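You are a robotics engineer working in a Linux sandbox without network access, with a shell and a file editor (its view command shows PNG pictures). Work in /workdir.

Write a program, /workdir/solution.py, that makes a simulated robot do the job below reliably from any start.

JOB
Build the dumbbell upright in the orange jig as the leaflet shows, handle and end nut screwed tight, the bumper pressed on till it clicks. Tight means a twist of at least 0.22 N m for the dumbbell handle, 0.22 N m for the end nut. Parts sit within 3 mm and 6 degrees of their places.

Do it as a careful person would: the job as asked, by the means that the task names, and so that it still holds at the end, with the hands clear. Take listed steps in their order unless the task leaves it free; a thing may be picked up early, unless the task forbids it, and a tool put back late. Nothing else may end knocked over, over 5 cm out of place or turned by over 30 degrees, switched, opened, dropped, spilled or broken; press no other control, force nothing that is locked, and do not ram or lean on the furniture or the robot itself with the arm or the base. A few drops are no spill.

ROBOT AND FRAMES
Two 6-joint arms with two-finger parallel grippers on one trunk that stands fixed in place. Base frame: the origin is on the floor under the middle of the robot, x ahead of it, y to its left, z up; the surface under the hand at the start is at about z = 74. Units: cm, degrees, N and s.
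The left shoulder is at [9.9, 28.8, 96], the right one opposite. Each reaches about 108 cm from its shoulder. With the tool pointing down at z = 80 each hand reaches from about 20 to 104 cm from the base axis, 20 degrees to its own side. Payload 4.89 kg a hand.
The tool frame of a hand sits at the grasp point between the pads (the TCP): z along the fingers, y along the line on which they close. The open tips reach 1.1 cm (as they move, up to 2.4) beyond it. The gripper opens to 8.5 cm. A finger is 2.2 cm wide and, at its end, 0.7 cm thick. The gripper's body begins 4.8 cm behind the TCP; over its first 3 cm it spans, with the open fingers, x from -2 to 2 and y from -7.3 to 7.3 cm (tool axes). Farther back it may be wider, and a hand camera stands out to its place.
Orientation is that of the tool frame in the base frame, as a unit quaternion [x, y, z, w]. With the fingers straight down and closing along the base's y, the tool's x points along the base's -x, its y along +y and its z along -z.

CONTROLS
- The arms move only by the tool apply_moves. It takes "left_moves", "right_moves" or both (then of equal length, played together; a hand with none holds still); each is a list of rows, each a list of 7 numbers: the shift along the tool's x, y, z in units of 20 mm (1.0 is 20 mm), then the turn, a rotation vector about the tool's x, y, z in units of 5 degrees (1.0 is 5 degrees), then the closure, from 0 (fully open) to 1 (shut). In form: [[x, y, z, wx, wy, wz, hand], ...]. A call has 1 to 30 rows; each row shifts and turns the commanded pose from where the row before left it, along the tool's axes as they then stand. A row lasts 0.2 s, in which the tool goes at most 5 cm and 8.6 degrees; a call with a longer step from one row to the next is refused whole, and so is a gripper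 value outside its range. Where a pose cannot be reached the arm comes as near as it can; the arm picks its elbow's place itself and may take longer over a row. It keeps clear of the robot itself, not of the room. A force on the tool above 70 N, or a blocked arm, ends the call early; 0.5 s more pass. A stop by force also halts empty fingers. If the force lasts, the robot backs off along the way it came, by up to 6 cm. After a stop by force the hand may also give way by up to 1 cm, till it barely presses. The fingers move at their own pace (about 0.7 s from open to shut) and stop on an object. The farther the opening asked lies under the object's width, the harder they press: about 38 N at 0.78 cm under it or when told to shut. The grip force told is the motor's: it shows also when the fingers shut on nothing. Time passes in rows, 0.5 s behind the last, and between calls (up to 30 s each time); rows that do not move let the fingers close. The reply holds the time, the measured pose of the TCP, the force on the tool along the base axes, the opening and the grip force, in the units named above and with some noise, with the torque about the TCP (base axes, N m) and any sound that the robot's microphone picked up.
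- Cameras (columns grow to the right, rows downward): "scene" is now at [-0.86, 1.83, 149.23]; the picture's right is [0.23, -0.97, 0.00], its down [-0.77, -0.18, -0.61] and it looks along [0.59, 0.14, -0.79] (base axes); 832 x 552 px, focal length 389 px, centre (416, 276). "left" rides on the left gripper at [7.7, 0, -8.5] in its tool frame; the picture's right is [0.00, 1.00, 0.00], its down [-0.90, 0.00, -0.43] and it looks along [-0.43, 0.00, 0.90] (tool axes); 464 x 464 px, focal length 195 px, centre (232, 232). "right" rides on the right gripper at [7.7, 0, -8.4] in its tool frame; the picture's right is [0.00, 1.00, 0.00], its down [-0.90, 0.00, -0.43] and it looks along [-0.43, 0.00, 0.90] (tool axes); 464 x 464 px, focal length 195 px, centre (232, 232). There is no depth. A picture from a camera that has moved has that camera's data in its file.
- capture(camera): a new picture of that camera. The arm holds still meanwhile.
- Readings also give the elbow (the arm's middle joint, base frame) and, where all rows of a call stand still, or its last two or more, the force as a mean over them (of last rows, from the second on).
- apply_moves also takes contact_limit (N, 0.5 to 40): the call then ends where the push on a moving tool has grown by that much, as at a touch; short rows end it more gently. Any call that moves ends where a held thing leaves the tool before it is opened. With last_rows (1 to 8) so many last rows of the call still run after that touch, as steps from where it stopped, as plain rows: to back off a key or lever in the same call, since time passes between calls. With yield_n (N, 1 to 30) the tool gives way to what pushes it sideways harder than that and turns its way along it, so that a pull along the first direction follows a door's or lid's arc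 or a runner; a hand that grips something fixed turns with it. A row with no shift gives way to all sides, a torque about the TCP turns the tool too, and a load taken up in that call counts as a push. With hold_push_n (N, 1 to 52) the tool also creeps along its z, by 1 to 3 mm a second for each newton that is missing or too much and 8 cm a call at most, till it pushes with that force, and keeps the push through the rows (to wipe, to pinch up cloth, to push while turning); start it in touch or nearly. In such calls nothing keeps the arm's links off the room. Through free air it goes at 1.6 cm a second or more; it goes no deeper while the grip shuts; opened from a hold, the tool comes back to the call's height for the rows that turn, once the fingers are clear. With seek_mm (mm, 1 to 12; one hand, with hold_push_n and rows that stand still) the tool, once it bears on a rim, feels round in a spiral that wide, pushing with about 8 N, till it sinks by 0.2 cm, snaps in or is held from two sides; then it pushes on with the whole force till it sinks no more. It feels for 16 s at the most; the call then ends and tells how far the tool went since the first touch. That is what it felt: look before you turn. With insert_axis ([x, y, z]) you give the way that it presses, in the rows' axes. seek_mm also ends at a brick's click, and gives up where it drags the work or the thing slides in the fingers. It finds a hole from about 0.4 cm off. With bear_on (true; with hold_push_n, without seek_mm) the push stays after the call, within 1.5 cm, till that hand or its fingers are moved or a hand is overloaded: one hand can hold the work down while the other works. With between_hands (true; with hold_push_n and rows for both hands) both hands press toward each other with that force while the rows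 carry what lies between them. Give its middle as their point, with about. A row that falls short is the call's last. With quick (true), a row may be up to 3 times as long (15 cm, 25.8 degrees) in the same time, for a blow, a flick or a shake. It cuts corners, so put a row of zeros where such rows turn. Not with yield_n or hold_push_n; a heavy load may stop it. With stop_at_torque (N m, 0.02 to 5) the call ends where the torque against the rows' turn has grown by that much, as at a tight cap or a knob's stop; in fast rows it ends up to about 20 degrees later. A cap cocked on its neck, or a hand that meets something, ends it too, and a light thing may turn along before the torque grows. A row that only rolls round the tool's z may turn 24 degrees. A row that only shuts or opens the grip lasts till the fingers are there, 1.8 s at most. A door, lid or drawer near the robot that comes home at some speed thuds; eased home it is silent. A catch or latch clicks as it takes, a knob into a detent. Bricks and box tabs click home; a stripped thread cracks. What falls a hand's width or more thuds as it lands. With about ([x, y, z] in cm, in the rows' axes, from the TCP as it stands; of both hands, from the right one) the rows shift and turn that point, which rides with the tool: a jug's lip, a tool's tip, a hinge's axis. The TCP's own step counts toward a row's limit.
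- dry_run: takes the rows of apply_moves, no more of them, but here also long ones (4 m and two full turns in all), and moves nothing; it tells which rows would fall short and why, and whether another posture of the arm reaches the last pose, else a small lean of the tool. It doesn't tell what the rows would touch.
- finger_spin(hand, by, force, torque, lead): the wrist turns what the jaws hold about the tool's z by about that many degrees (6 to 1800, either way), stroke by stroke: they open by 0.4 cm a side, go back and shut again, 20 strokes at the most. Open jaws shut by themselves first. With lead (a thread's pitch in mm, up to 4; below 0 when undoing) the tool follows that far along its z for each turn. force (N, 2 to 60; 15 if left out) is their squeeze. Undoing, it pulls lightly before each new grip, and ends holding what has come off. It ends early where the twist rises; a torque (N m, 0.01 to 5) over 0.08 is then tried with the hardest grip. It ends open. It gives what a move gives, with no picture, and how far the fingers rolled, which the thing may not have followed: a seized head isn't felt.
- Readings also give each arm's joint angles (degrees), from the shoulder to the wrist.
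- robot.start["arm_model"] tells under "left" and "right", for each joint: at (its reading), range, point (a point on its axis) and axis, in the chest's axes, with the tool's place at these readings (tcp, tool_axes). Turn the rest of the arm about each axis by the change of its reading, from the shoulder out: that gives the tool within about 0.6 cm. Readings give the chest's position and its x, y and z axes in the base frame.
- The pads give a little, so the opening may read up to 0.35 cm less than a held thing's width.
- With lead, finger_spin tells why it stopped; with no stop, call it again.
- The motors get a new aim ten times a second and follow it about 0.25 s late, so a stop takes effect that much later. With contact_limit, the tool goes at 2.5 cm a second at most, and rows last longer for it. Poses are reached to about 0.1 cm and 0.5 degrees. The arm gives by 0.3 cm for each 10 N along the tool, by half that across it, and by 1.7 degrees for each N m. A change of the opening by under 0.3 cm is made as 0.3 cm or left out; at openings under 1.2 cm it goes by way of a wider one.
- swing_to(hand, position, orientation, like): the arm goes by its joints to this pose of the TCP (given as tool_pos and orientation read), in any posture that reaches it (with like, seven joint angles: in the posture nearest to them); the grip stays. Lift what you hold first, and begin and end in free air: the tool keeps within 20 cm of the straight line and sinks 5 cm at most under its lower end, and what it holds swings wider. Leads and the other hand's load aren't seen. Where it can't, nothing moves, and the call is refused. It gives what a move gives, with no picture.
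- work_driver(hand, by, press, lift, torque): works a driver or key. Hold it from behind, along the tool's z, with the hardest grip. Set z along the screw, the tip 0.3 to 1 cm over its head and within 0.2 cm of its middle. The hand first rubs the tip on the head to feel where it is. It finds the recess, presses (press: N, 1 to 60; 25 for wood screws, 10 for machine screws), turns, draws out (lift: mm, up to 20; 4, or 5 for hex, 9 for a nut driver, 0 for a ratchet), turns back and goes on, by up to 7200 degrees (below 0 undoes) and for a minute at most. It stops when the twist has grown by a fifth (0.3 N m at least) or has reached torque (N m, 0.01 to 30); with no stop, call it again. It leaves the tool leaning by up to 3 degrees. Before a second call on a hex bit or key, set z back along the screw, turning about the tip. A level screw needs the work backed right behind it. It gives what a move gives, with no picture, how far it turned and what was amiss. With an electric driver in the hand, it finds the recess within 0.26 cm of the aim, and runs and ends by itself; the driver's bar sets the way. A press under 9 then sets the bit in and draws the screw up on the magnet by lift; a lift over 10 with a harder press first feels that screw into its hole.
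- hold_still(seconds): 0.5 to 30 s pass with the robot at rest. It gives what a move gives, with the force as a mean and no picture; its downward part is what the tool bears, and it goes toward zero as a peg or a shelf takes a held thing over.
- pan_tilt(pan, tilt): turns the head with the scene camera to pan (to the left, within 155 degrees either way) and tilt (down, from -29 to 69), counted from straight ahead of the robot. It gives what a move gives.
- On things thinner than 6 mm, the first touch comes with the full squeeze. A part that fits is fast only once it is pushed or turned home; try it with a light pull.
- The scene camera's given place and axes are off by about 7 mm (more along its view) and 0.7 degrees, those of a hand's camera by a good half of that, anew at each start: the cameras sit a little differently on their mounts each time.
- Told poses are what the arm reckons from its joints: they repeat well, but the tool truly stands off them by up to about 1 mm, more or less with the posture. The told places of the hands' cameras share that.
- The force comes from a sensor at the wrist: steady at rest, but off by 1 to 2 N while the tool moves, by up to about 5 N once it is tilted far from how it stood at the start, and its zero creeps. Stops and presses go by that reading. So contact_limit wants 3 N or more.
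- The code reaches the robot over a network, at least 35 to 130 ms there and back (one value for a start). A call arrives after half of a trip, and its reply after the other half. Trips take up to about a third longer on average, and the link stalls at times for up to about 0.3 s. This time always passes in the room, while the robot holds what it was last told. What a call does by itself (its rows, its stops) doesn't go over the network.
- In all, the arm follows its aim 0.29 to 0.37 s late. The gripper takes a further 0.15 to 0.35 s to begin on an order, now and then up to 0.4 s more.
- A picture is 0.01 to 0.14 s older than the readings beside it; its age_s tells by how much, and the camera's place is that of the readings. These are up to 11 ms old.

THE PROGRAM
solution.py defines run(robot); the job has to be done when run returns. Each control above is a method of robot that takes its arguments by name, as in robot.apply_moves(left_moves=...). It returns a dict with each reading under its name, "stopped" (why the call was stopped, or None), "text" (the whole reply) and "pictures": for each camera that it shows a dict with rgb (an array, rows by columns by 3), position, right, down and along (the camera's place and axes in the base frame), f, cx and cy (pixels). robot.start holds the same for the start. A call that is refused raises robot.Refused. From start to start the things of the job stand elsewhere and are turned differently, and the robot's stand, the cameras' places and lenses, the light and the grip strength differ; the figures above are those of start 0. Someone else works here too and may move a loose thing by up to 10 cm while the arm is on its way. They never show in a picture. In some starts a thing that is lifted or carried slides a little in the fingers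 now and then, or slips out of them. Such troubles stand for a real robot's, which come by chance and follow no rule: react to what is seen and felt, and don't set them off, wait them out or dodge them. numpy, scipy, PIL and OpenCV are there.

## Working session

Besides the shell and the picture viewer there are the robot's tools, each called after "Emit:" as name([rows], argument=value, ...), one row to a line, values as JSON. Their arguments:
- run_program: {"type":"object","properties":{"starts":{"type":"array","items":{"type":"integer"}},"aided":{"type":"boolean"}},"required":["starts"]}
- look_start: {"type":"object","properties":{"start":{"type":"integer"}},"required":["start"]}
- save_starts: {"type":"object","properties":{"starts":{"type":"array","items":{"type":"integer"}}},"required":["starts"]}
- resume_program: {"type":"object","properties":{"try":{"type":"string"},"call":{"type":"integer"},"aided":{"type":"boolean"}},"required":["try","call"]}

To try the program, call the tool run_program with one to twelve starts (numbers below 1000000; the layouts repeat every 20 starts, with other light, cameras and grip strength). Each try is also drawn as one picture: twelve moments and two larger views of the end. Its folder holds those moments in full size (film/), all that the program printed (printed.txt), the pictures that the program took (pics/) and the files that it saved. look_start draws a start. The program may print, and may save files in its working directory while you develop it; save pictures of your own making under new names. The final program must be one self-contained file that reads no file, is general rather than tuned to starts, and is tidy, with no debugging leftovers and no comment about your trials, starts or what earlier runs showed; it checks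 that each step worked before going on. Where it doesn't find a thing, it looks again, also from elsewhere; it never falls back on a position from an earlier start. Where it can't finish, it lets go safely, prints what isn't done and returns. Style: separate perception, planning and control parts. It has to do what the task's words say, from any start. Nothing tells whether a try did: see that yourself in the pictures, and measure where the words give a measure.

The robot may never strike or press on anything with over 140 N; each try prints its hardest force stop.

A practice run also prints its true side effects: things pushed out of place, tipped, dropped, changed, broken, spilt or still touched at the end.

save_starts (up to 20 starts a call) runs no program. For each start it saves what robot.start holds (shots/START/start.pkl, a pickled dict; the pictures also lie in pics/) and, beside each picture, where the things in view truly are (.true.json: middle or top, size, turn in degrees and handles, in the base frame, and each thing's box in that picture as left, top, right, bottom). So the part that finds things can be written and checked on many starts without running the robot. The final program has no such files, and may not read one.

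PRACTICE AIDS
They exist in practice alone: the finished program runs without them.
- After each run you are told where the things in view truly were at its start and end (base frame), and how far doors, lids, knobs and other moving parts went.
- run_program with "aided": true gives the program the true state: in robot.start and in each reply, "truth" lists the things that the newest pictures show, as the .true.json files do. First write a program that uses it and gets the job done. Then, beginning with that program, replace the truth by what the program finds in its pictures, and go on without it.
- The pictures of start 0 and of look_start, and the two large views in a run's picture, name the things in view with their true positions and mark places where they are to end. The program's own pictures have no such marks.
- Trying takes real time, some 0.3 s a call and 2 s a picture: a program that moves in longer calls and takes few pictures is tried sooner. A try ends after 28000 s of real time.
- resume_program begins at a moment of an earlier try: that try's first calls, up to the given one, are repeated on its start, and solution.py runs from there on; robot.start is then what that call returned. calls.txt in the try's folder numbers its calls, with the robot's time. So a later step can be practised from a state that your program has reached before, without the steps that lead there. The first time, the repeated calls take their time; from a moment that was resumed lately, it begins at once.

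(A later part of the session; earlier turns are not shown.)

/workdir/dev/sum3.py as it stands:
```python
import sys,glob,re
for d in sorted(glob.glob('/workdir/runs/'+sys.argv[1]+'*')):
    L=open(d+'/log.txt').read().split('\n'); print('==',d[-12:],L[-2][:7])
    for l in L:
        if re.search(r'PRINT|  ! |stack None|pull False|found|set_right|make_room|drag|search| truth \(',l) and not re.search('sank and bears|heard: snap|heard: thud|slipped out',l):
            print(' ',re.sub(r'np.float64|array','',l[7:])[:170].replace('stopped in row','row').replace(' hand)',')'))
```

Emit:
run_program(starts=[20,22,23,27,33,34,36,37], aided=true)

```text
start 20: the program ran to its end; ended at 997 s after 496 calls; force stops 0; side effects: none; picture: runs/029_start20/film.png
truly, at the start (base frame, cm): studded head middle [62.7, 31.7, 77.8], turned 178.0 degrees; green weight disc middle [91.4, -11.0, 74.5], turned 171.0 degrees; yellow weight disc middle [70.6, 38.7, 74.5], turned 90.0 degrees; blue weight disc middle [44.5, 18.1, 74.6], turned 34.0 degrees; red weight disc middle [45.3, 28.1, 74.7], turned -100.0 degrees; red weight disc middle [53.3, 40.7, 74.7], turned 162.0 degrees; blue weight disc middle [75.7, 9.4, 74.6], turned -131.0 degrees; yellow weight disc middle [54.8, 21.1, 74.5], turned 140.0 degrees; green weight disc middle [74.6, -18.5, 74.5], turned -112.0 degrees; dumbbell handle middle [48.0, -13.0, 75.9], turned -124.0 degrees; end nut middle [77.8, 19.2, 75.2], turned 140.0 degrees; end bumper middle [48.9, 9.1, 74.6], turned 69.0 degrees; leaflet middle [88.4, 46.3, 87.3], turned -95.0 degrees
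truly, at the end (base frame, cm): green weight disc middle [67.8, 18.8, 96.9], turned -174.0 degrees; yellow weight disc middle [67.8, 18.8, 77.9], turned 65.0 degrees; blue weight disc middle [67.8, 18.7, 94.7], turned 38.0 degrees; red weight disc middle [67.8, 18.7, 93.4], turned -111.0 degrees; red weight disc middle [67.7, 18.8, 80.4], turned 129.0 degrees; blue weight disc middle [67.7, 18.8, 79.1], turned -131.0 degrees; yellow weight disc middle [67.8, 18.7, 95.8], turned 137.0 degrees; green weight disc middle [67.8, 18.8, 76.9], turned -171.0 degrees; dumbbell handle middle [67.8, 18.8, 89.8], turned -108.0 degrees; end nut middle [67.8, 18.8, 98.6], turned -152.0 degrees; end bumper middle [67.8, 18.8, 99.8], turned 84.0 degrees
the dumbbell is built

start 22: the program ran to its end; ended at 1214 s after 602 calls; force stops 0; side effects: none; picture: runs/029_start22/film.png
truly, at the start (base frame, cm): studded head middle [54.5, 26.0, 77.8], turned 159.0 degrees; green weight disc middle [47.8, -2.1, 74.5], turned -110.0 degrees; yellow weight disc middle [66.4, 10.3, 74.5], turned -158.0 degrees; blue weight disc middle [50.5, -10.8, 74.6], turned 21.0 degrees; red weight disc middle [56.7, 37.4, 74.7], turned 164.0 degrees; red weight disc middle [70.0, 31.2, 74.7], turned 37.0 degrees; blue weight disc middle [65.2, -2.8, 74.6], turned -65.0 degrees; yellow weight disc middle [36.4, 29.1, 74.5], turned -165.0 degrees; green weight disc middle [61.6, -15.2, 74.5], turned -79.0 degrees; dumbbell handle middle [86.2, -15.8, 75.9], turned -154.0 degrees; end nut middle [39.3, 11.3, 75.2], turned -165.0 degrees; end bumper middle [70.0, -28.0, 74.6], turned 60.0 degrees; leaflet middle [85.7, 23.8, 87.3], turned -90.0 degrees
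truly, at the end (base frame, cm): studded head middle [57.8, 3.8, 78.4], turned 147.0 degrees; green weight disc middle [57.9, 3.8, 96.9], turned 107.0 degrees; yellow weight disc middle [57.8, 3.8, 95.8], turned -169.0 degrees; blue weight disc middle [57.8, 3.8, 79.1], turned 30.0 degrees; red weight disc middle [57.8, 3.8, 93.4], turned 128.0 degrees; red weight disc middle [57.8, 3.8, 80.4], turned 5.0 degrees; blue weight disc middle [57.8, 3.8, 94.7], turned -67.0 degrees; yellow weight disc middle [57.8, 3.8, 77.9], turned 163.0 degrees; green weight disc middle [57.8, 3.8, 76.9], turned -66.0 degrees; dumbbell handle middle [57.8, 3.8, 89.8], turned -28.0 degrees; end nut middle [57.8, 3.8, 98.6], turned -108.0 degrees; end bumper middle [57.8, 3.8, 99.8], turned 108.0 degrees
the dumbbell is built

start 23: the program ran to its end; ended at 761 s after 374 calls; force stops 0; side effects: none; picture: runs/029_start23/film.png
truly, at the start (base frame, cm): studded head middle [55.6, 31.9, 77.8], turned -45.0 degrees; green weight disc middle [68.3, -6.7, 74.5], turned -87.0 degrees; yellow weight disc middle [61.4, 14.5, 74.5], turned 63.0 degrees; blue weight disc middle [87.9, -9.3, 74.6], turned 156.0 degrees; red weight disc middle [76.5, -4.2, 74.7], turned 108.0 degrees; red weight disc middle [72.2, 33.7, 74.7], turned 103.0 degrees; blue weight disc middle [55.2, -6.1, 74.6], turned -156.0 degrees; yellow weight disc middle [78.2, 20.6, 74.5], turned -59.0 degrees; green weight disc middle [79.0, -16.1, 74.5], turned 47.0 degrees; dumbbell handle middle [65.3, -21.2, 75.9], turned 145.0 degrees; end nut middle [80.1, -31.3, 75.2], turned -2.0 degrees; end bumper middle [56.5, 7.3, 74.6], turned 9.0 degrees; leaflet middle [96.5, 20.8,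 87.3], turned -87.0 degrees
truly, at the end (base frame, cm): green weight disc middle [67.8, 3.7, 96.9], turned -63.0 degrees; yellow weight disc middle [67.8, 3.8, 95.8], turned 55.0 degrees; blue weight disc middle [67.7, 3.8, 79.1], turned 167.0 degrees; red weight disc middle [67.7, 3.7, 93.4], turned 106.0 degrees; red weight disc middle [67.7, 3.8, 80.4], turned 75.0 degrees; blue weight disc middle [67.8, 3.7, 94.7], turned -154.0 degrees; yellow weight disc middle [67.8, 3.8, 77.9], turned -76.0 degrees; green weight disc middle [67.8, 3.8, 76.9], turned 44.0 degrees; dumbbell handle middle [67.8, 3.8, 89.8], turned -102.0 degrees; end nut middle [67.8, 3.8, 98.6], turned 63.0 degrees; end bumper middle [67.8, 3.8, 99.8], turned 11.0 degrees
the dumbbell is built

start 27: the program ran to its end; ended at 1165 s after 595 calls; force stops 0; side effects: none; picture: runs/029_start27/film.png
truly, at the start (base frame, cm): studded head middle [78.7, 15.9, 77.8], turned -19.0 degrees; green weight disc middle [57.4, -20.9, 74.5], turned -111.0 degrees; yellow weight disc middle [53.7, 31.6, 74.5], turned -34.0 degrees; blue weight disc middle [54.9, -5.3, 74.6], turned 45.0 degrees; red weight disc middle [64.2, 45.0, 74.7], turned -8.0 degrees; red weight disc middle [65.3, 30.3, 74.7], turned -121.0 degrees; blue weight disc middle [71.8, -0.7, 74.6], turned -67.0 degrees; yellow weight disc middle [74.6, 23.9, 74.5], turned 158.0 degrees; green weight disc middle [91.8, -5.5, 74.5], turned 143.0 degrees; dumbbell handle middle [55.1, 12.0, 75.9], turned 95.0 degrees; end nut middle [87.2, 6.2, 75.2], turned 36.0 degrees; end bumper middle [79.5, 8.7, 74.6], turned -98.0 degrees
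truly, at the end (base frame, cm): green weight disc middle [67.8, 13.7, 96.9], turned -85.0 degrees; yellow weight disc middle [67.8, 13.9, 77.9], turned -52.0 degrees; blue weight disc middle [67.9, 13.8, 79.1], turned 73.0 degrees; red weight disc middle [67.9, 13.8, 80.4], turned -41.0 degrees; red weight disc middle [67.8, 13.7, 93.4], turned -137.0 degrees; blue weight disc middle [67.8, 13.7, 94.7], turned -138.0 degrees; yellow weight disc middle [67.8, 13.8, 95.8], turned 148.0 degrees; green weight disc middle [67.8, 13.9, 76.9], turned 118.0 degrees; dumbbell handle middle [67.8, 13.8, 89.8], turned -103.0 degrees; end nut middle [67.8, 13.8, 98.6], turned 85.0 degrees; end bumper middle [67.8, 13.8, 99.8], turned 17.0 degrees
the dumbbell is built

start 33: the program ran to its end; ended at 1015 s after 510 calls; force stops 0; side effects: none; picture: runs/029_start33/film.png
truly, at the start (base frame, cm): studded head middle [61.4, 2.3, 77.8], turned 61.0 degrees; green weight disc middle [63.8, -7.7, 74.5], turned -117.0 degrees; yellow weight disc middle [51.4, 8.8, 74.5], turned 43.0 degrees; blue weight disc middle [78.0, -12.0, 74.6], turned -138.0 degrees; red weight disc middle [73.7, 20.0, 74.7], turned -91.0 degrees; red weight disc middle [53.0, 32.3, 74.7], turned -137.0 degrees; blue weight disc middle [55.9, -9.3, 74.6], turned 77.0 degrees; yellow weight disc middle [64.1, 36.5, 74.5], turned -172.0 degrees; green weight disc middle [61.0, -25.3, 74.5], turned 71.0 degrees; dumbbell handle middle [81.1, 8.8, 75.9], turned -19.0 degrees; end nut middle [86.9, 1.6, 75.2], turned 9.0 degrees; end bumper middle [46.1, -1.1, 74.6], turned -46.0 degrees; leaflet middle [89.2, 36.2, 87.3], turned -89.0 degrees
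truly, at the end (base frame, cm): green weight disc middle [62.8, 13.9, 96.9], turned -162.0 degrees; yellow weight disc middle [62.8, 13.8, 95.8], turned 50.0 degrees; blue weight disc middle [62.8, 13.7, 79.1], turned -116.0 degrees; red weight disc middle [62.8, 13.8, 93.4], turned -94.0 degrees; red weight disc middle [62.8, 13.8, 80.4], turned -158.0 degrees; blue weight disc middle [62.9, 13.8, 94.7], turned 26.0 degrees; yellow weight disc middle [62.8, 13.7, 77.9], turned 163.0 degrees; green weight disc middle [62.8, 13.8, 76.9], turned 92.0 degrees; dumbbell handle middle [62.8, 13.8, 89.8], turned -105.0 degrees; end nut middle [62.8, 13.8, 98.6], turned 71.0 degrees; end bumper middle [62.8, 13.8, 99.8], turned -23.0 degrees
the dumbbell is built

start 34: the program ran to its end; ended at 1025 s after 479 calls; force stops 0; side effects: none; picture: runs/029_start34/film.png
truly, at the start (base frame, cm): studded head middle [52.0, -5.7, 77.8], turned -16.0 degrees; green weight disc middle [65.5, -5.5, 74.5], turned -103.0 degrees; yellow weight disc middle [60.8, 26.0, 74.5], turned -158.0 degrees; blue weight disc middle [50.0, 3.1, 74.6], turned -82.0 degrees; red weight disc middle [63.3, 43.9, 74.7], turned -94.0 degrees; red weight disc middle [66.4, 15.3, 74.7], turned 1.0 degrees; blue weight disc middle [38.5, -16.5, 74.6], turned -89.0 degrees; yellow weight disc middle [39.8, 36.6, 74.5], turned -23.0 degrees; green weight disc middle [40.5, -6.7, 74.5], turned -20.0 degrees; dumbbell handle middle [79.8, -15.7, 75.9], turned -141.0 degrees; end nut middle [51.8, 20.9, 75.2], turned 91.0 degrees; end bumper middle [73.1, -2.6, 74.6], turned -29.0 degrees; leaflet middle [85.8, 23.1, 87.3], turned -91.0 degrees
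truly, at the end (base frame, cm): studded head middle [57.8, 3.8, 78.4], turned -34.0 degrees; green weight disc middle [57.8, 3.8, 96.9], turned -106.0 degrees; yellow weight disc middle [57.8, 3.8, 95.8], turned 179.0 degrees; blue weight disc middle [57.7, 3.8, 79.1], turned -90.0 degrees; red weight disc middle [57.8, 3.8, 80.4], turned -138.0 degrees; red weight disc middle [57.8, 3.8, 93.4], turned -13.0 degrees; blue weight disc middle [57.9, 3.8, 94.7], turned -80.0 degrees; yellow weight disc middle [57.7, 3.8, 77.9], turned -57.0 degrees; green weight disc middle [57.8, 3.8, 76.9], turned -25.0 degrees; dumbbell handle middle [57.8, 3.8, 89.8], turned 9.0 degrees; end nut middle [57.8, 3.8, 98.6], turned 131.0 degrees; end bumper middle [57.8, 3.8, 99.8], turned -19.0 degrees
the dumbbell is built

start 36: the program ran to its end; ended at 1103 s after 457 calls; force stops 0; side effects: none; picture: runs/029_start36/film.png
truly, at the start (base frame, cm): studded head middle [75.2, 18.7, 77.8], turned -167.0 degrees; green weight disc middle [79.8, -3.5, 74.5], turned 163.0 degrees; yellow weight disc middle [65.2, 46.5, 74.5], turned 20.0 degrees; blue weight disc middle [52.4, -14.9, 74.6], turned -24.0 degrees; red weight disc middle [58.1, 27.7, 74.7], turned 152.0 degrees; red weight disc middle [69.3, 36.5, 74.7], turned 174.0 degrees; blue weight disc middle [49.6, 6.2, 74.6], turned -179.0 degrees; yellow weight disc middle [44.3, 50.5, 74.5], turned 124.0 degrees; green weight disc middle [53.6, -4.2, 74.5], turned -36.0 degrees; dumbbell handle middle [73.0, 7.0, 75.9], turned -11.0 degrees; end nut middle [77.4, -19.6, 75.2], turned -24.0 degrees; end bumper middle [68.6, 28.4, 74.6], turned -119.0 degrees; leaflet middle [89.7,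 33.2, 87.3], turned -89.0 degrees
truly, at the end (base frame, cm): studded head middle [60.9, 11.1, 76.6], turned -33.0 degrees; green weight disc middle [79.8, -3.5, 74.5], turned 163.0 degrees; yellow weight disc middle [65.2, 46.5, 74.5], turned 20.0 degrees; blue weight disc middle [52.4, -14.9, 74.6], turned -24.0 degrees; red weight disc middle [58.1, 27.7, 74.7], turned 152.0 degrees; red weight disc middle [69.3, 36.5, 74.7], turned 174.0 degrees; blue weight disc middle [46.6, 3.1, 74.6], turned 177.0 degrees; yellow weight disc middle [44.3, 50.5, 74.5], turned 124.0 degrees; green weight disc middle [53.6, -4.2, 74.5], turned -36.0 degrees; dumbbell handle middle [73.0, 7.0, 75.9], turned -11.0 degrees; end nut middle [77.4, -19.6, 75.2], turned -24.0 degrees; end bumper middle [68.6, 28.4, 74.6], turned -119.0 degrees
stopped: step 1 could not be done
not done: head, green, yellow, blue, red, handle, red, blue, yellow, green, nut, bumper

start 37: the program ran to its end; ended at 876 s after 446 calls; force stops 0; side effects: none; picture: runs/029_start37/film.png
truly, at the start (base frame, cm): studded head middle [63.2, 27.1, 77.8], turned 27.0 degrees; green weight disc middle [65.2, -23.6, 74.5], turned -9.0 degrees; yellow weight disc middle [55.2, 0.5, 74.5], turned -84.0 degrees; blue weight disc middle [85.6, -8.4, 74.6], turned 26.0 degrees; red weight disc middle [63.6, -15.0, 74.7], turned 82.0 degrees; red weight disc middle [71.5, 20.4, 74.7], turned -109.0 degrees; blue weight disc middle [47.1, -11.6, 74.6], turned -143.0 degrees; yellow weight disc middle [54.7, 11.7, 74.5], turned -87.0 degrees; green weight disc middle [84.8, -30.7, 74.5], turned -100.0 degrees; dumbbell handle middle [72.1, -45.2, 75.9], turned -64.0 degrees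; end nut middle [92.9, -18.7, 75.2], turned 0.0 degrees; end bumper middle [74.5, 6.8, 74.6], turned 139.0 degrees
truly, at the end (base frame, cm): green weight disc middle [67.8, -1.2, 96.9], turned -5.0 degrees; yellow weight disc middle [67.9, -1.1, 95.8], turned -91.0 degrees; blue weight disc middle [67.9, -1.2, 94.7], turned 34.0 degrees; red weight disc middle [67.8, -1.2, 93.4], turned 132.0 degrees; red weight disc middle [67.8, -1.2, 80.4], turned -130.0 degrees; blue weight disc middle [67.8, -1.1, 79.1], turned -130.0 degrees; yellow weight disc middle [67.8, -1.1, 77.9], turned -104.0 degrees; green weight disc middle [67.7, -1.2, 76.9], turned -84.0 degrees; dumbbell handle middle [67.8, -1.2, 89.8], turned -88.0 degrees; end nut middle [67.8, -1.2, 98.6], turned 61.0 degrees; end bumper middle [67.8, -1.2, 99.8], turned 125.0 degrees
the dumbbell is built
```

```bash
cd /workdir && python dev/sum3.py 029 | cut -c1-200
```

```text
== /029_start20  997.5 
  c49   ! left row 3 (left): the held thing left the tool [] [62.72 31.78 84.02] 0.00
  c60 found ('head', ([63.01, 31.81]), -11, 0, 0.0, (21.4))
  c60   truth ('studded h', [63.0, 31.8, 77.8], 0)
  c97   ! left row 6 (left): the held thing left the tool [] [63.55 22.63 81.1 ] 3.97
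  c109 found
  c118 found ('yellow', ([64.49, 25.33]), 170, 5, 0.0, (31.6))
  c118   truth ('yellow we', [64.5, 25.3, 74.8], 5)
  c118 set_right yellow [64.49 25.33]
  c123 PRINT step 3: the fingers did not close on the yellow part
  c135 found ('yellow', ([62.12, 33.72]), 146, 0, 0.0, (35.9))
  c135   truth ('yellow we', [62.2, 33.7, 74.5], 0)
  c179 PRINT DROP red [67.94 18.73 85.88] from jig 0.18
  c191 found ('red', ([67.83, 18.83]), 68, 0, (5.69), (35.5))
  c216 set_right handle [ 49.8  -10.93]
  c224 PRINT DROP handle [ 48.65 -11.91  83.02] from jig 36.16
  c236 found ('handle', ([ 49.44, -10.91]), -120, 90, 0.0, (32.8))
  c236   truth ('dumbbell ', [48.3, -12.9, 76.0], 90)
  c236 set_right handle [ 49.44 -10.91]
  c257   ! left row 5 (left): the held thing left the tool [] [55.5   5.29 93.16] 0.00
  c268 found ('handle', ([53.22, -4.31]), 15, 0, 0.0, (13.4))
  c268   truth ('dumbbell ', [52.9, -4.2, 82.7], 0)
  c390 PRINT DROP nut [ 67.79  18.62 102.58] from jig 0.17
  c402 found ('nut', ([67.74, 18.79]), 103, 0, (24.37), (25.6))
  c402 set_right nut [67.74 18.79]
  c408 PRINT step 11: the nut part is fast on the stack
  c496 PRINT the dumbbell is built
== /029_start22 1213.5 
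  c115 PRINT DROP red [55.81 30.9  80.88] from jig 27.17
  c128 found ('red', ([55.83, 30.92]), 15, 0, 0.0, (40.4))
  c128   truth ('red weigh', [55.8, 30.9, 74.7], 0)
  c158 set_right handle [ 89.76 -15.22]
  c169 set_right handle [ 75.14 -16.84]
  c191 PRINT DROP handle [59.6  -7.85 99.01] from jig 11.80
  c203 found ('handle', ([59.52, -7.84]), 176, 0, 0.0, (33.3))
  c203   truth ('dumbbell ', [59.5, -7.9, 82.7], 0)
  c289 found ('blue', ([66.67, -7.49]), 99, 0, 0.0, (35.9))
  c289   truth ('blue weig', [66.7, -7.5, 74.6], 0)
  c328 PRINT step 10: the fingers met something above the green part
  c340 found ('green', ([45.56,  3.13]), 129, 0, 0.0, (29.6))
  c340   truth ('green wei', [45.5, 3.2, 74.5], 0)
  c353 PRINT DROP green [ 48.6    3.26 102.45] from jig 9.24
  c370 found ('green', ([48.81,  7.19]), -38, 0, 0.0, (29.0))
  c370   truth ('green wei', [48.8, 7.2, 74.5], 180)
  c382   ! left row 4 (left): the held thing left the tool [] [ 57.92   3.76 102.56] 3.60
  c393 found ('green', ([58.2 ,  4.38]), 58, 53, (22.17), (23.0))
  c393   truth ('green wei', [58.2, 4.4, 98.4], 129)
  c393 set_right green [58.2   4.38]
  c415 found ('green', ([47.71, 20.91]), 65, 0, 0.0, (27.7))
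  c449 PRINT DROP nut [ 57.93   3.86 100.76] from jig 0.11
  c516   ! right row 1 (right): the held thing left the tool [] [59.52 -7.83 82.02] 2.45
  c530 found ('bumper', ([63.91, -7.89]), 147, 180, 0.0, (19.2))
  c530 set_right bumper [63.91 -7.89]
  c548 found ('bumper', ([ 64.17, -15.66]), 144, 90, 0.0, (14.0))
  c548   truth ('end bumpe', [64.1, -15.7, 75.6], 90)
  c548 set_right bumper [ 64.17 -15.66]
  c566 found ('bumper', ([ 65.53, -14.25]), -22, 0, 0.0, (17.3))
  c566   truth ('end bumpe', [65.5, -14.3, 74.6], 0)
  c602 PRINT the dumbbell is built
== /029_start23  761.1 
  c66 PRINT step 2: the fingers did not close on the green part
  c136 set_right handle [ 66.56 -22.9 ]
  c262 found ('green', ([55.45, -5.4 ]), -113, 0, 0.0, (27.5))
  c262   truth ('green wei', [55.5, -5.4, 74.5], 0)
  c374 PRINT the dumbbell is built
== /029_start27 1164.6 
  c54 PRINT DROP head [67.87 13.82 86.44] from jig 0.06
  c66 found ('head', ([67.81, 13.84]), 151, 0, (0.5), (18.6))
  c66 set_right head [67.81 13.84]
  c86 found ('head', ([65.95, -8.15]), 13, 0, 0.0, (23.7))
  c86   truth ('studded h', [65.9, -8.2, 77.8], 0)
  c122 PRINT DROP green [ 60.22 -11.35  82.48] from jig 26.29
  c135 found ('green', ([ 60.52, -11.94]), 76, 0, 0.0, (30.9))
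  c135   truth ('green wei', [60.5, -12.0, 74.5], 0)
  c231 PRINT DROP bumper [63.59 -1.47 81.18] from jig 15.86
  c244 found ('bumper', ([62.91, -3.84]), 120, 180, 0.0, (18.7))
  c244 set_right bumper [62.91 -3.84]
  c249 PRINT step 6: the fingers did not close on the bumper part
  c261 found ('bumper', ([62.92,  3.87]), 57, 180, 0.0, (16.7))
  c261 set_right bumper [62.92  3.87]
  c281 found ('bumper', ([49.47, -4.07]), 146, 90, 0.0, (14.1))
  c281   truth ('end bumpe', [49.5, -4.1, 75.6], 90)
  c281 set_right bumper [49.47 -4.07]
  c300 found ('bumper', ([48.76, -5.88]), -50, 180, 0.0, (18.8))
  c300 set_right bumper [48.76 -5.88]
  c319 found ('bumper', ([48.33, -8.02]), -168, 90, 0.0, (13.9))
  c319   truth ('end bumpe', [48.3, -8.0, 75.6], 93)
  c319 set_right bumper [48.33 -8.02]
  c336 found ('bumper', ([49.09, -7.93]), -141, 0, 0.0, (18.2))
  c336   truth ('end bumpe', [49.1, -7.9, 74.6], 0)
  c336 set_right handle [55.2   9.85]
  c345 PRINT DROP handle [55.15 10.76 86.07] from jig 13.03
  c357 found ('handle', ([55.37,  9.18]), 94, 90, 0.0, (27.5))
  c357   truth ('dumbbell ', [55.2, 11.5, 76.0], 90)
  c357 set_right handle [55.37  9.18]
  c595 PRINT the dumbbell is built
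== /029_start33 1014.6 
  c92   ! right row 3 (right): the held thing left the tool [] [ 78.07 -12.02  80.87] 4.39
  c104 found ('blue', ([ 78.08, -11.99]), -136, 0, 0.0, (38.2))
  c104   truth ('blue weig', [78.0, -11.9, 74.6], 0)
  c142 PRINT step 6: the fingers did not close on the nut part
  c156 found ('nut', ([93.99,  4.02]), -169, 0, 0.0, (22.1))
  c156   truth ('end nut', [94.0, 4.1, 75.2], 0)
  c168 set_right handle [79.13  8.59]
  c178 PRINT DROP handle [54.93 30.24 91.11] from jig 18.26
  c190 found ('handle', ([54.36, 29.97]), 5, 90, 0.0, (29.8))
  c190   truth ('dumbbell ', [56.6, 30.1, 76.0], 90)
  c201 set_right handle [54.36 29.97]
  c227 PRINT DROP handle [ 62.93  13.83 102.  ] from jig 0.11
  c239 found ('handle', ([62.85, 13.71]), -13, 0, (7.56), (30.9))
  c239 set_right handle [62.85 13.71]
  c246 PRINT step 6: the handle part is fast on the stack
  c291 PRINT DROP red [51.69 18.95 80.87] from jig 12.28
  c304 found ('red', ([51.72, 19.04]), -74, 0, 0.0, (39.5))
  c304   truth ('red weigh', [51.7, 19.1, 74.7], 0)
  c316 PRINT DROP red [51.73 19.06 90.01] from jig 12.30
  c328 found ('red', ([50.98, 18.84]), -75, 0, 0.0, (38.9))
  c328   truth ('red weigh', [51.0, 18.9, 74.7], 0)
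  c510 PRINT the dumbbell is built
== /029_start34 1025.4 
  c45 PRINT step 1: the head part is not as it was seen
  c95   ! right row 10 (right): the held thing left the tool [] [57.86  3.92 81.83] 3.03
  c107 found ('yellow', ([57.72,  3.88]), -17, 0, (3.23), (23.6))
  c133 PRINT DROP red [57.84  3.78 85.92] from jig 0.05
  c145 found ('red', ([57.84,  3.79]), 86, 0, (5.7), (32.3))
  c146 set_right handle [ 83.41 -14.82]
  c157 PRINT DROP handle [ 80.96 -15.18  86.1 ] from jig 29.95
  c169 found ('handle', ([ 81.89, -15.15]), -154, 90, 0.0, (35.3))
  c169   truth ('dumbbell ', [79.8, -16.1, 76.0], 90)
  c169 set_right handle [ 81.89 -15.15]
  c178   ! right row 9 (right): the held thing left the tool [] [ 79.24 -16.76  85.94] 0.00
  c189 found ('handle', ([ 89.64, -22.31]), -121, 90, 0.0, (32.5))
  c189   truth ('dumbbell ', [88.5, -24.2, 76.0], 90)
  c189 set_right handle [ 89.64 -22.31]
  c199 PRINT DROP handle [ 89.26 -23.12  86.  ] from jig 41.41
  c211 found ('handle', ([ 90.82, -22.72]), -121, 90, 0.0, (32.5))
  c211   truth ('dumbbell ', [89.6, -24.6, 76.0], 90)
  c211 set_right handle [ 90.82 -22.72]
  c236 PRINT DROP handle [ 55.82  -1.79 101.95] from jig 5.96
  c248 found
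  c257 found ('handle', ([ 52.64, -13.03]), -105, 90, 0.0, (32.5))
  c257   truth ('dumbbell ', [52.0, -15.2, 76.0], 90)
  c257 set_right handle [ 52.64 -13.03]
  c479 PRINT the dumbbell is built
== /029_start36 1102.7 
  c45 PRINT step 1: the head part is not as it was seen
  c58 PRINT DROP head [62.73 13.84 86.42] from jig 0.07
  c70 found ('head', ([62.38, 13.07]), -118, 16, (0.76), (21.5))
  c70   truth ('studded h', [62.4, 13.0, 79.0], 16)
  c70 set_right head [62.38 13.07]
  c80 PRINT DROP head [66.69 -4.44 89.33] from jig 18.65
  c92 found ('head', ([66.67, -4.49]), 14, 0, 0.0, (16.9))
  c92   truth ('studded h', [66.7, -4.5, 77.8], 0)
  c103 PRINT DROP head [62.86 13.74 89.04] from jig 0.10
  c115 found ('head', ([61.86, 11.01]), -109, 90, (0.46), (16.5))
  c115   truth ('studded h', [61.8, 11.0, 76.6], 90)
  c115 set_right head [61.86 11.01]
  c115 make_room head [61.86 11.01]
  c125 set_right head [61.86 11.01]
  c125 make_room head [61.86 11.01]
  c125 drag head [61.86 11.01]
  c138 found ('head', ([61.55, 10.89]), -112, 90, (0.55), (16.6))
  c138   truth ('studded h', [61.6, 10.9, 76.6], 90)
  c138 set_right head [61.55 10.89]
  c138 make_room head [61.55 10.89]
  c138 drag head [61.55 10.89]
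  c151 found ('head', ([61.45, 10.97]), -115, 90, (0.49), (15.5))
  c151   truth ('studded h', [61.4, 10.9, 76.6], 90)
  c151 set_right head [61.45 10.97]
  c151 make_room head [61.45 10.97]
  c151 drag head [61.45 10.97]
  c164 found ('head', ([61.35, 10.91]), -116, 90, (0.49), (16.9))
  c164   truth ('studded h', [61.3, 11.0, 76.6], 90)
  c164 set_right head [61.35 10.91]
  c164 make_room head [61.35 10.91]
  c164 drag head [61.35 10.91]
  c177 found ('head', ([61.27, 10.96]), -116, 90, (0.52), (16.7))
  c177   truth ('studded h', [61.3, 11.0, 76.6], 90)
  c177 set_right head [61.27 10.96]
  c177 make_room head [61.27 10.96]
  c177 drag head [61.27 10.96]
  c190 found ('head', ([61.25, 10.89]), -118, 90, (0.48), (15.8))
  c190   truth ('studded h', [61.2, 11.0, 76.6], 90)
  c190 set_right head [61.25 10.89]
  c190 make_room head [61.25 10.89]
  c190 drag head [61.25 10.89]
  c203 found ('head', ([61.16, 10.96]), -119, 90, (0.48), (16.6))
  c203   truth ('studded h', [61.2, 11.0, 76.6], 90)
  c203 set_right head [61.16 10.96]
  c203 make_room head [61.16 10.96]
  c203 drag head [61.16 10.96]
  c216 found ('head', ([61.09, 10.97]), -119, 90, (0.48), (16.3))
  c216   truth ('studded h', [61.1, 11.0, 76.6], 90)
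  c216 set_right head [61.09 10.97]
  c216 make_room head [61.09 10.97]
  c216 drag head [61.09 10.97]
  c229 found ('head', ([61.06, 10.94]), -120, 90, (0.47), (16.3))
  c229   truth ('studded h', [61.1, 11.0, 76.6], 90)
  c229 set_right head [61.06 10.94]
  c229 make_room head [61.06 10.94]
  c229 drag head [61.06 10.94]
  c242 found ('head', ([60.97, 10.98]), -122, 90, (0.5), (16.7))
  c242   truth ('studded h', [61.0, 11.0, 76.6], 90)
  c242 set_right head [60.97 10.98]
  c242 make_room head [60.97 10.98]
  c242 drag head [60.97 10.98]
  c255 found ('head', ([60.92, 11.03]), -123, 90, (0.5), (16.9))
  c255   truth ('studded h', [60.9, 11.1, 76.6], 90)
  c255 set_right head [60.92 11.03]
  c255 make_room head [60.92 11.03]
  c255 drag head [60.92 11.03]
  c268 found ('head', ([60.91, 11.05]), -122, 90, (0.52), (17.0))
  c268   truth ('studded h', [60.9, 11.1, 76.6], 90)
  c268 set_right head [60.91 11.05]
  c268 make_room head [60.91 11.05]
  c268 drag head [60.91 11.05]
  c281 found ('head', ([60.86, 11.05]), -121, 90, (0.46), (16.1))
  c281   truth ('studded h', [60.9, 11.1, 76.6], 90)
  c281 set_right head [60.86 11.05]
  c281 make_room head [60.86 11.05]
  c281 drag head [60.86 11.05]
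  c294 found ('head', ([60.91, 11.05]), -123, 90, (0.53), (16.8))
  c294   truth ('studded h', [60.9, 11.1, 76.6], 90)
  c294 set_right head [60.91 11.05]
  c294 make_room head [60.91 11.05]
  c294 drag head [60.91 11.05]
  c307 found ('head', ([60.92, 11.06]), -123, 90, (0.51), (16.6))
  c307   truth ('studded h', [60.9, 11.1, 76.6], 90)
  c307 set_right head [60.92 11.06]
  c307 make_room head [60.92 11.06]
  c307 drag head [60.92 11.06]
  c320 found ('head', ([60.9 , 11.05]), -123, 90, (0.5), (16.9))
  c320   truth ('studded h', [60.9, 11.1, 76.6], 90)
  c320 set_right head [60.9  11.05]
  c320 make_room head [60.9  11.05]
  c320 drag head [60.9  11.05]
  c333 found ('head', ([60.91, 11.01]), -122, 90, (0.47), (16.9))
  c333   truth ('studded h', [60.9, 11.1, 76.6], 90)
  c333 set_right head [60.91 11.01]
  c333 make_room head [60.91 11.01]
  c333 drag head [60.91 11.01]
  c346 found ('head', ([60.87, 11.07]), -122, 90, (0.48), (16.6))
  c346   truth ('studded h', [60.9, 11.1, 76.6], 90)
  c346 set_right head [60.87 11.07]
  c346 make_room head [60.87 11.07]
  c346 drag head [60.87 11.07]
  c359 found ('head', ([60.9 , 11.05]), -123, 90, (0.5), (16.9))
  c359   truth ('studded h', [60.9, 11.1, 76.6], 90)
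  c359 set_right head [60.9  11.05]
  c359 make_room head [60.9  11.05]
  c359 drag head [60.9  11.05]
  c372 found ('head', ([60.9 , 11.04]), -123, 90, (0.44), (16.7))
  c372   truth ('studded h', [60.9, 11.1, 76.6], 90)
  c372 set_right head [60.9  11.04]
  c372 make_room head [60.9  11.04]
  c372 drag head [60.9  11.04]
  c385 found ('head', ([60.9 , 11.03]), -123, 90, (0.45), (16.8))
  c385   truth ('studded h', [60.9, 11.1, 76.6], 90)
  c385 set_right head [60.9  11.03]
  c385 make_room head [60.9  11.03]
  c385 drag head [60.9  11.03]
  c398 found ('head', ([60.89, 11.03]), -123, 90, (0.47), (16.9))
  c398   truth ('studded h', [60.9, 11.1, 76.6], 90)
  c398 set_right head [60.89 11.03]
  c398 make_room head [60.89 11.03]
  c398 drag head [60.89 11.03]
  c411 found ('head', ([60.91, 11.04]), -122, 90, (0.52), (17.3))
  c411   truth ('studded h', [60.9, 11.1, 76.6], 90)
  c411 set_right head [60.91 11.04]
  c411 make_room head [60.91 11.04]
  c411 drag head [60.91 11.04]
  c424 found ('head', ([60.87, 11.06]), -123, 90, (0.54), (17.1))
  c424   truth ('studded h', [60.9, 11.1, 76.6], 90)
  c424 set_right head [60.87 11.06]
  c424 make_room head [60.87 11.06]
  c424 drag head [60.87 11.06]
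  c437 found ('head', ([60.89, 11.06]), -123, 90, (0.49), (17.2))
  c437   truth ('studded h', [60.9, 11.1, 76.6], 90)
  c437 set_right head [60.89 11.06]
  c437 make_room head [60.89 11.06]
  c437 drag head [60.89 11.06]
  c450 found ('head', ([60.87, 11.03]), -123, 90, (0.49), (16.8))
  c450   truth ('studded h', [60.9, 11.1, 76.6], 90)
  c450 set_right head [60.87 11.03]
  c450 make_room head [60.87 11.03]
  c450 drag head [60.87 11.03]
  c455 PRINT stopped: step 1 could not be done
  c457 PRINT not done: head, green, yellow, blue, red, handle, red, blue, yellow, green, nut, bumper
== /029_start37  876.1 
  c50 PRINT DROP head [65.77 11.4  85.15] from jig 12.71
  c62 found ('head', ([61.23,  7.48]), -25, 0, 0.0, (16.4))
  c151 set_right handle [ 70.98 -43.25]
  c161 set_right handle [ 71.43 -35.33]
  c181 PRINT DROP handle [ 71.48 -35.44  93.16] from jig 34.49
  c187 PRINT step 6: the handle part has slid far in the fingers
  c189 PRINT step 6: the handle part is fast on the stack
  c296 found ('green', ([ 68.51, -13.88]), 17, 0, 0.0, (26.8))
  c296   truth ('green wei', [68.5, -13.9, 74.5], 0)
  c325 PRINT DROP nut [ 67.83  -1.14 102.56] from jig 0.03
  c337 found ('nut', ([67.83, -1.17]), 14, 0, (24.41), (23.2))
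  c337 set_right nut [67.83 -1.17]
  c344 PRINT step 11: the nut part is fast on the stack
  c421 PRINT DROP bumper [ 67.81  -1.13 104.  ] from jig 0.02
  c433 found ('bumper', ([67.79, -1.12]), 59, 0, (25.09), (16.0))
  c446 PRINT the dumbbell is built
```

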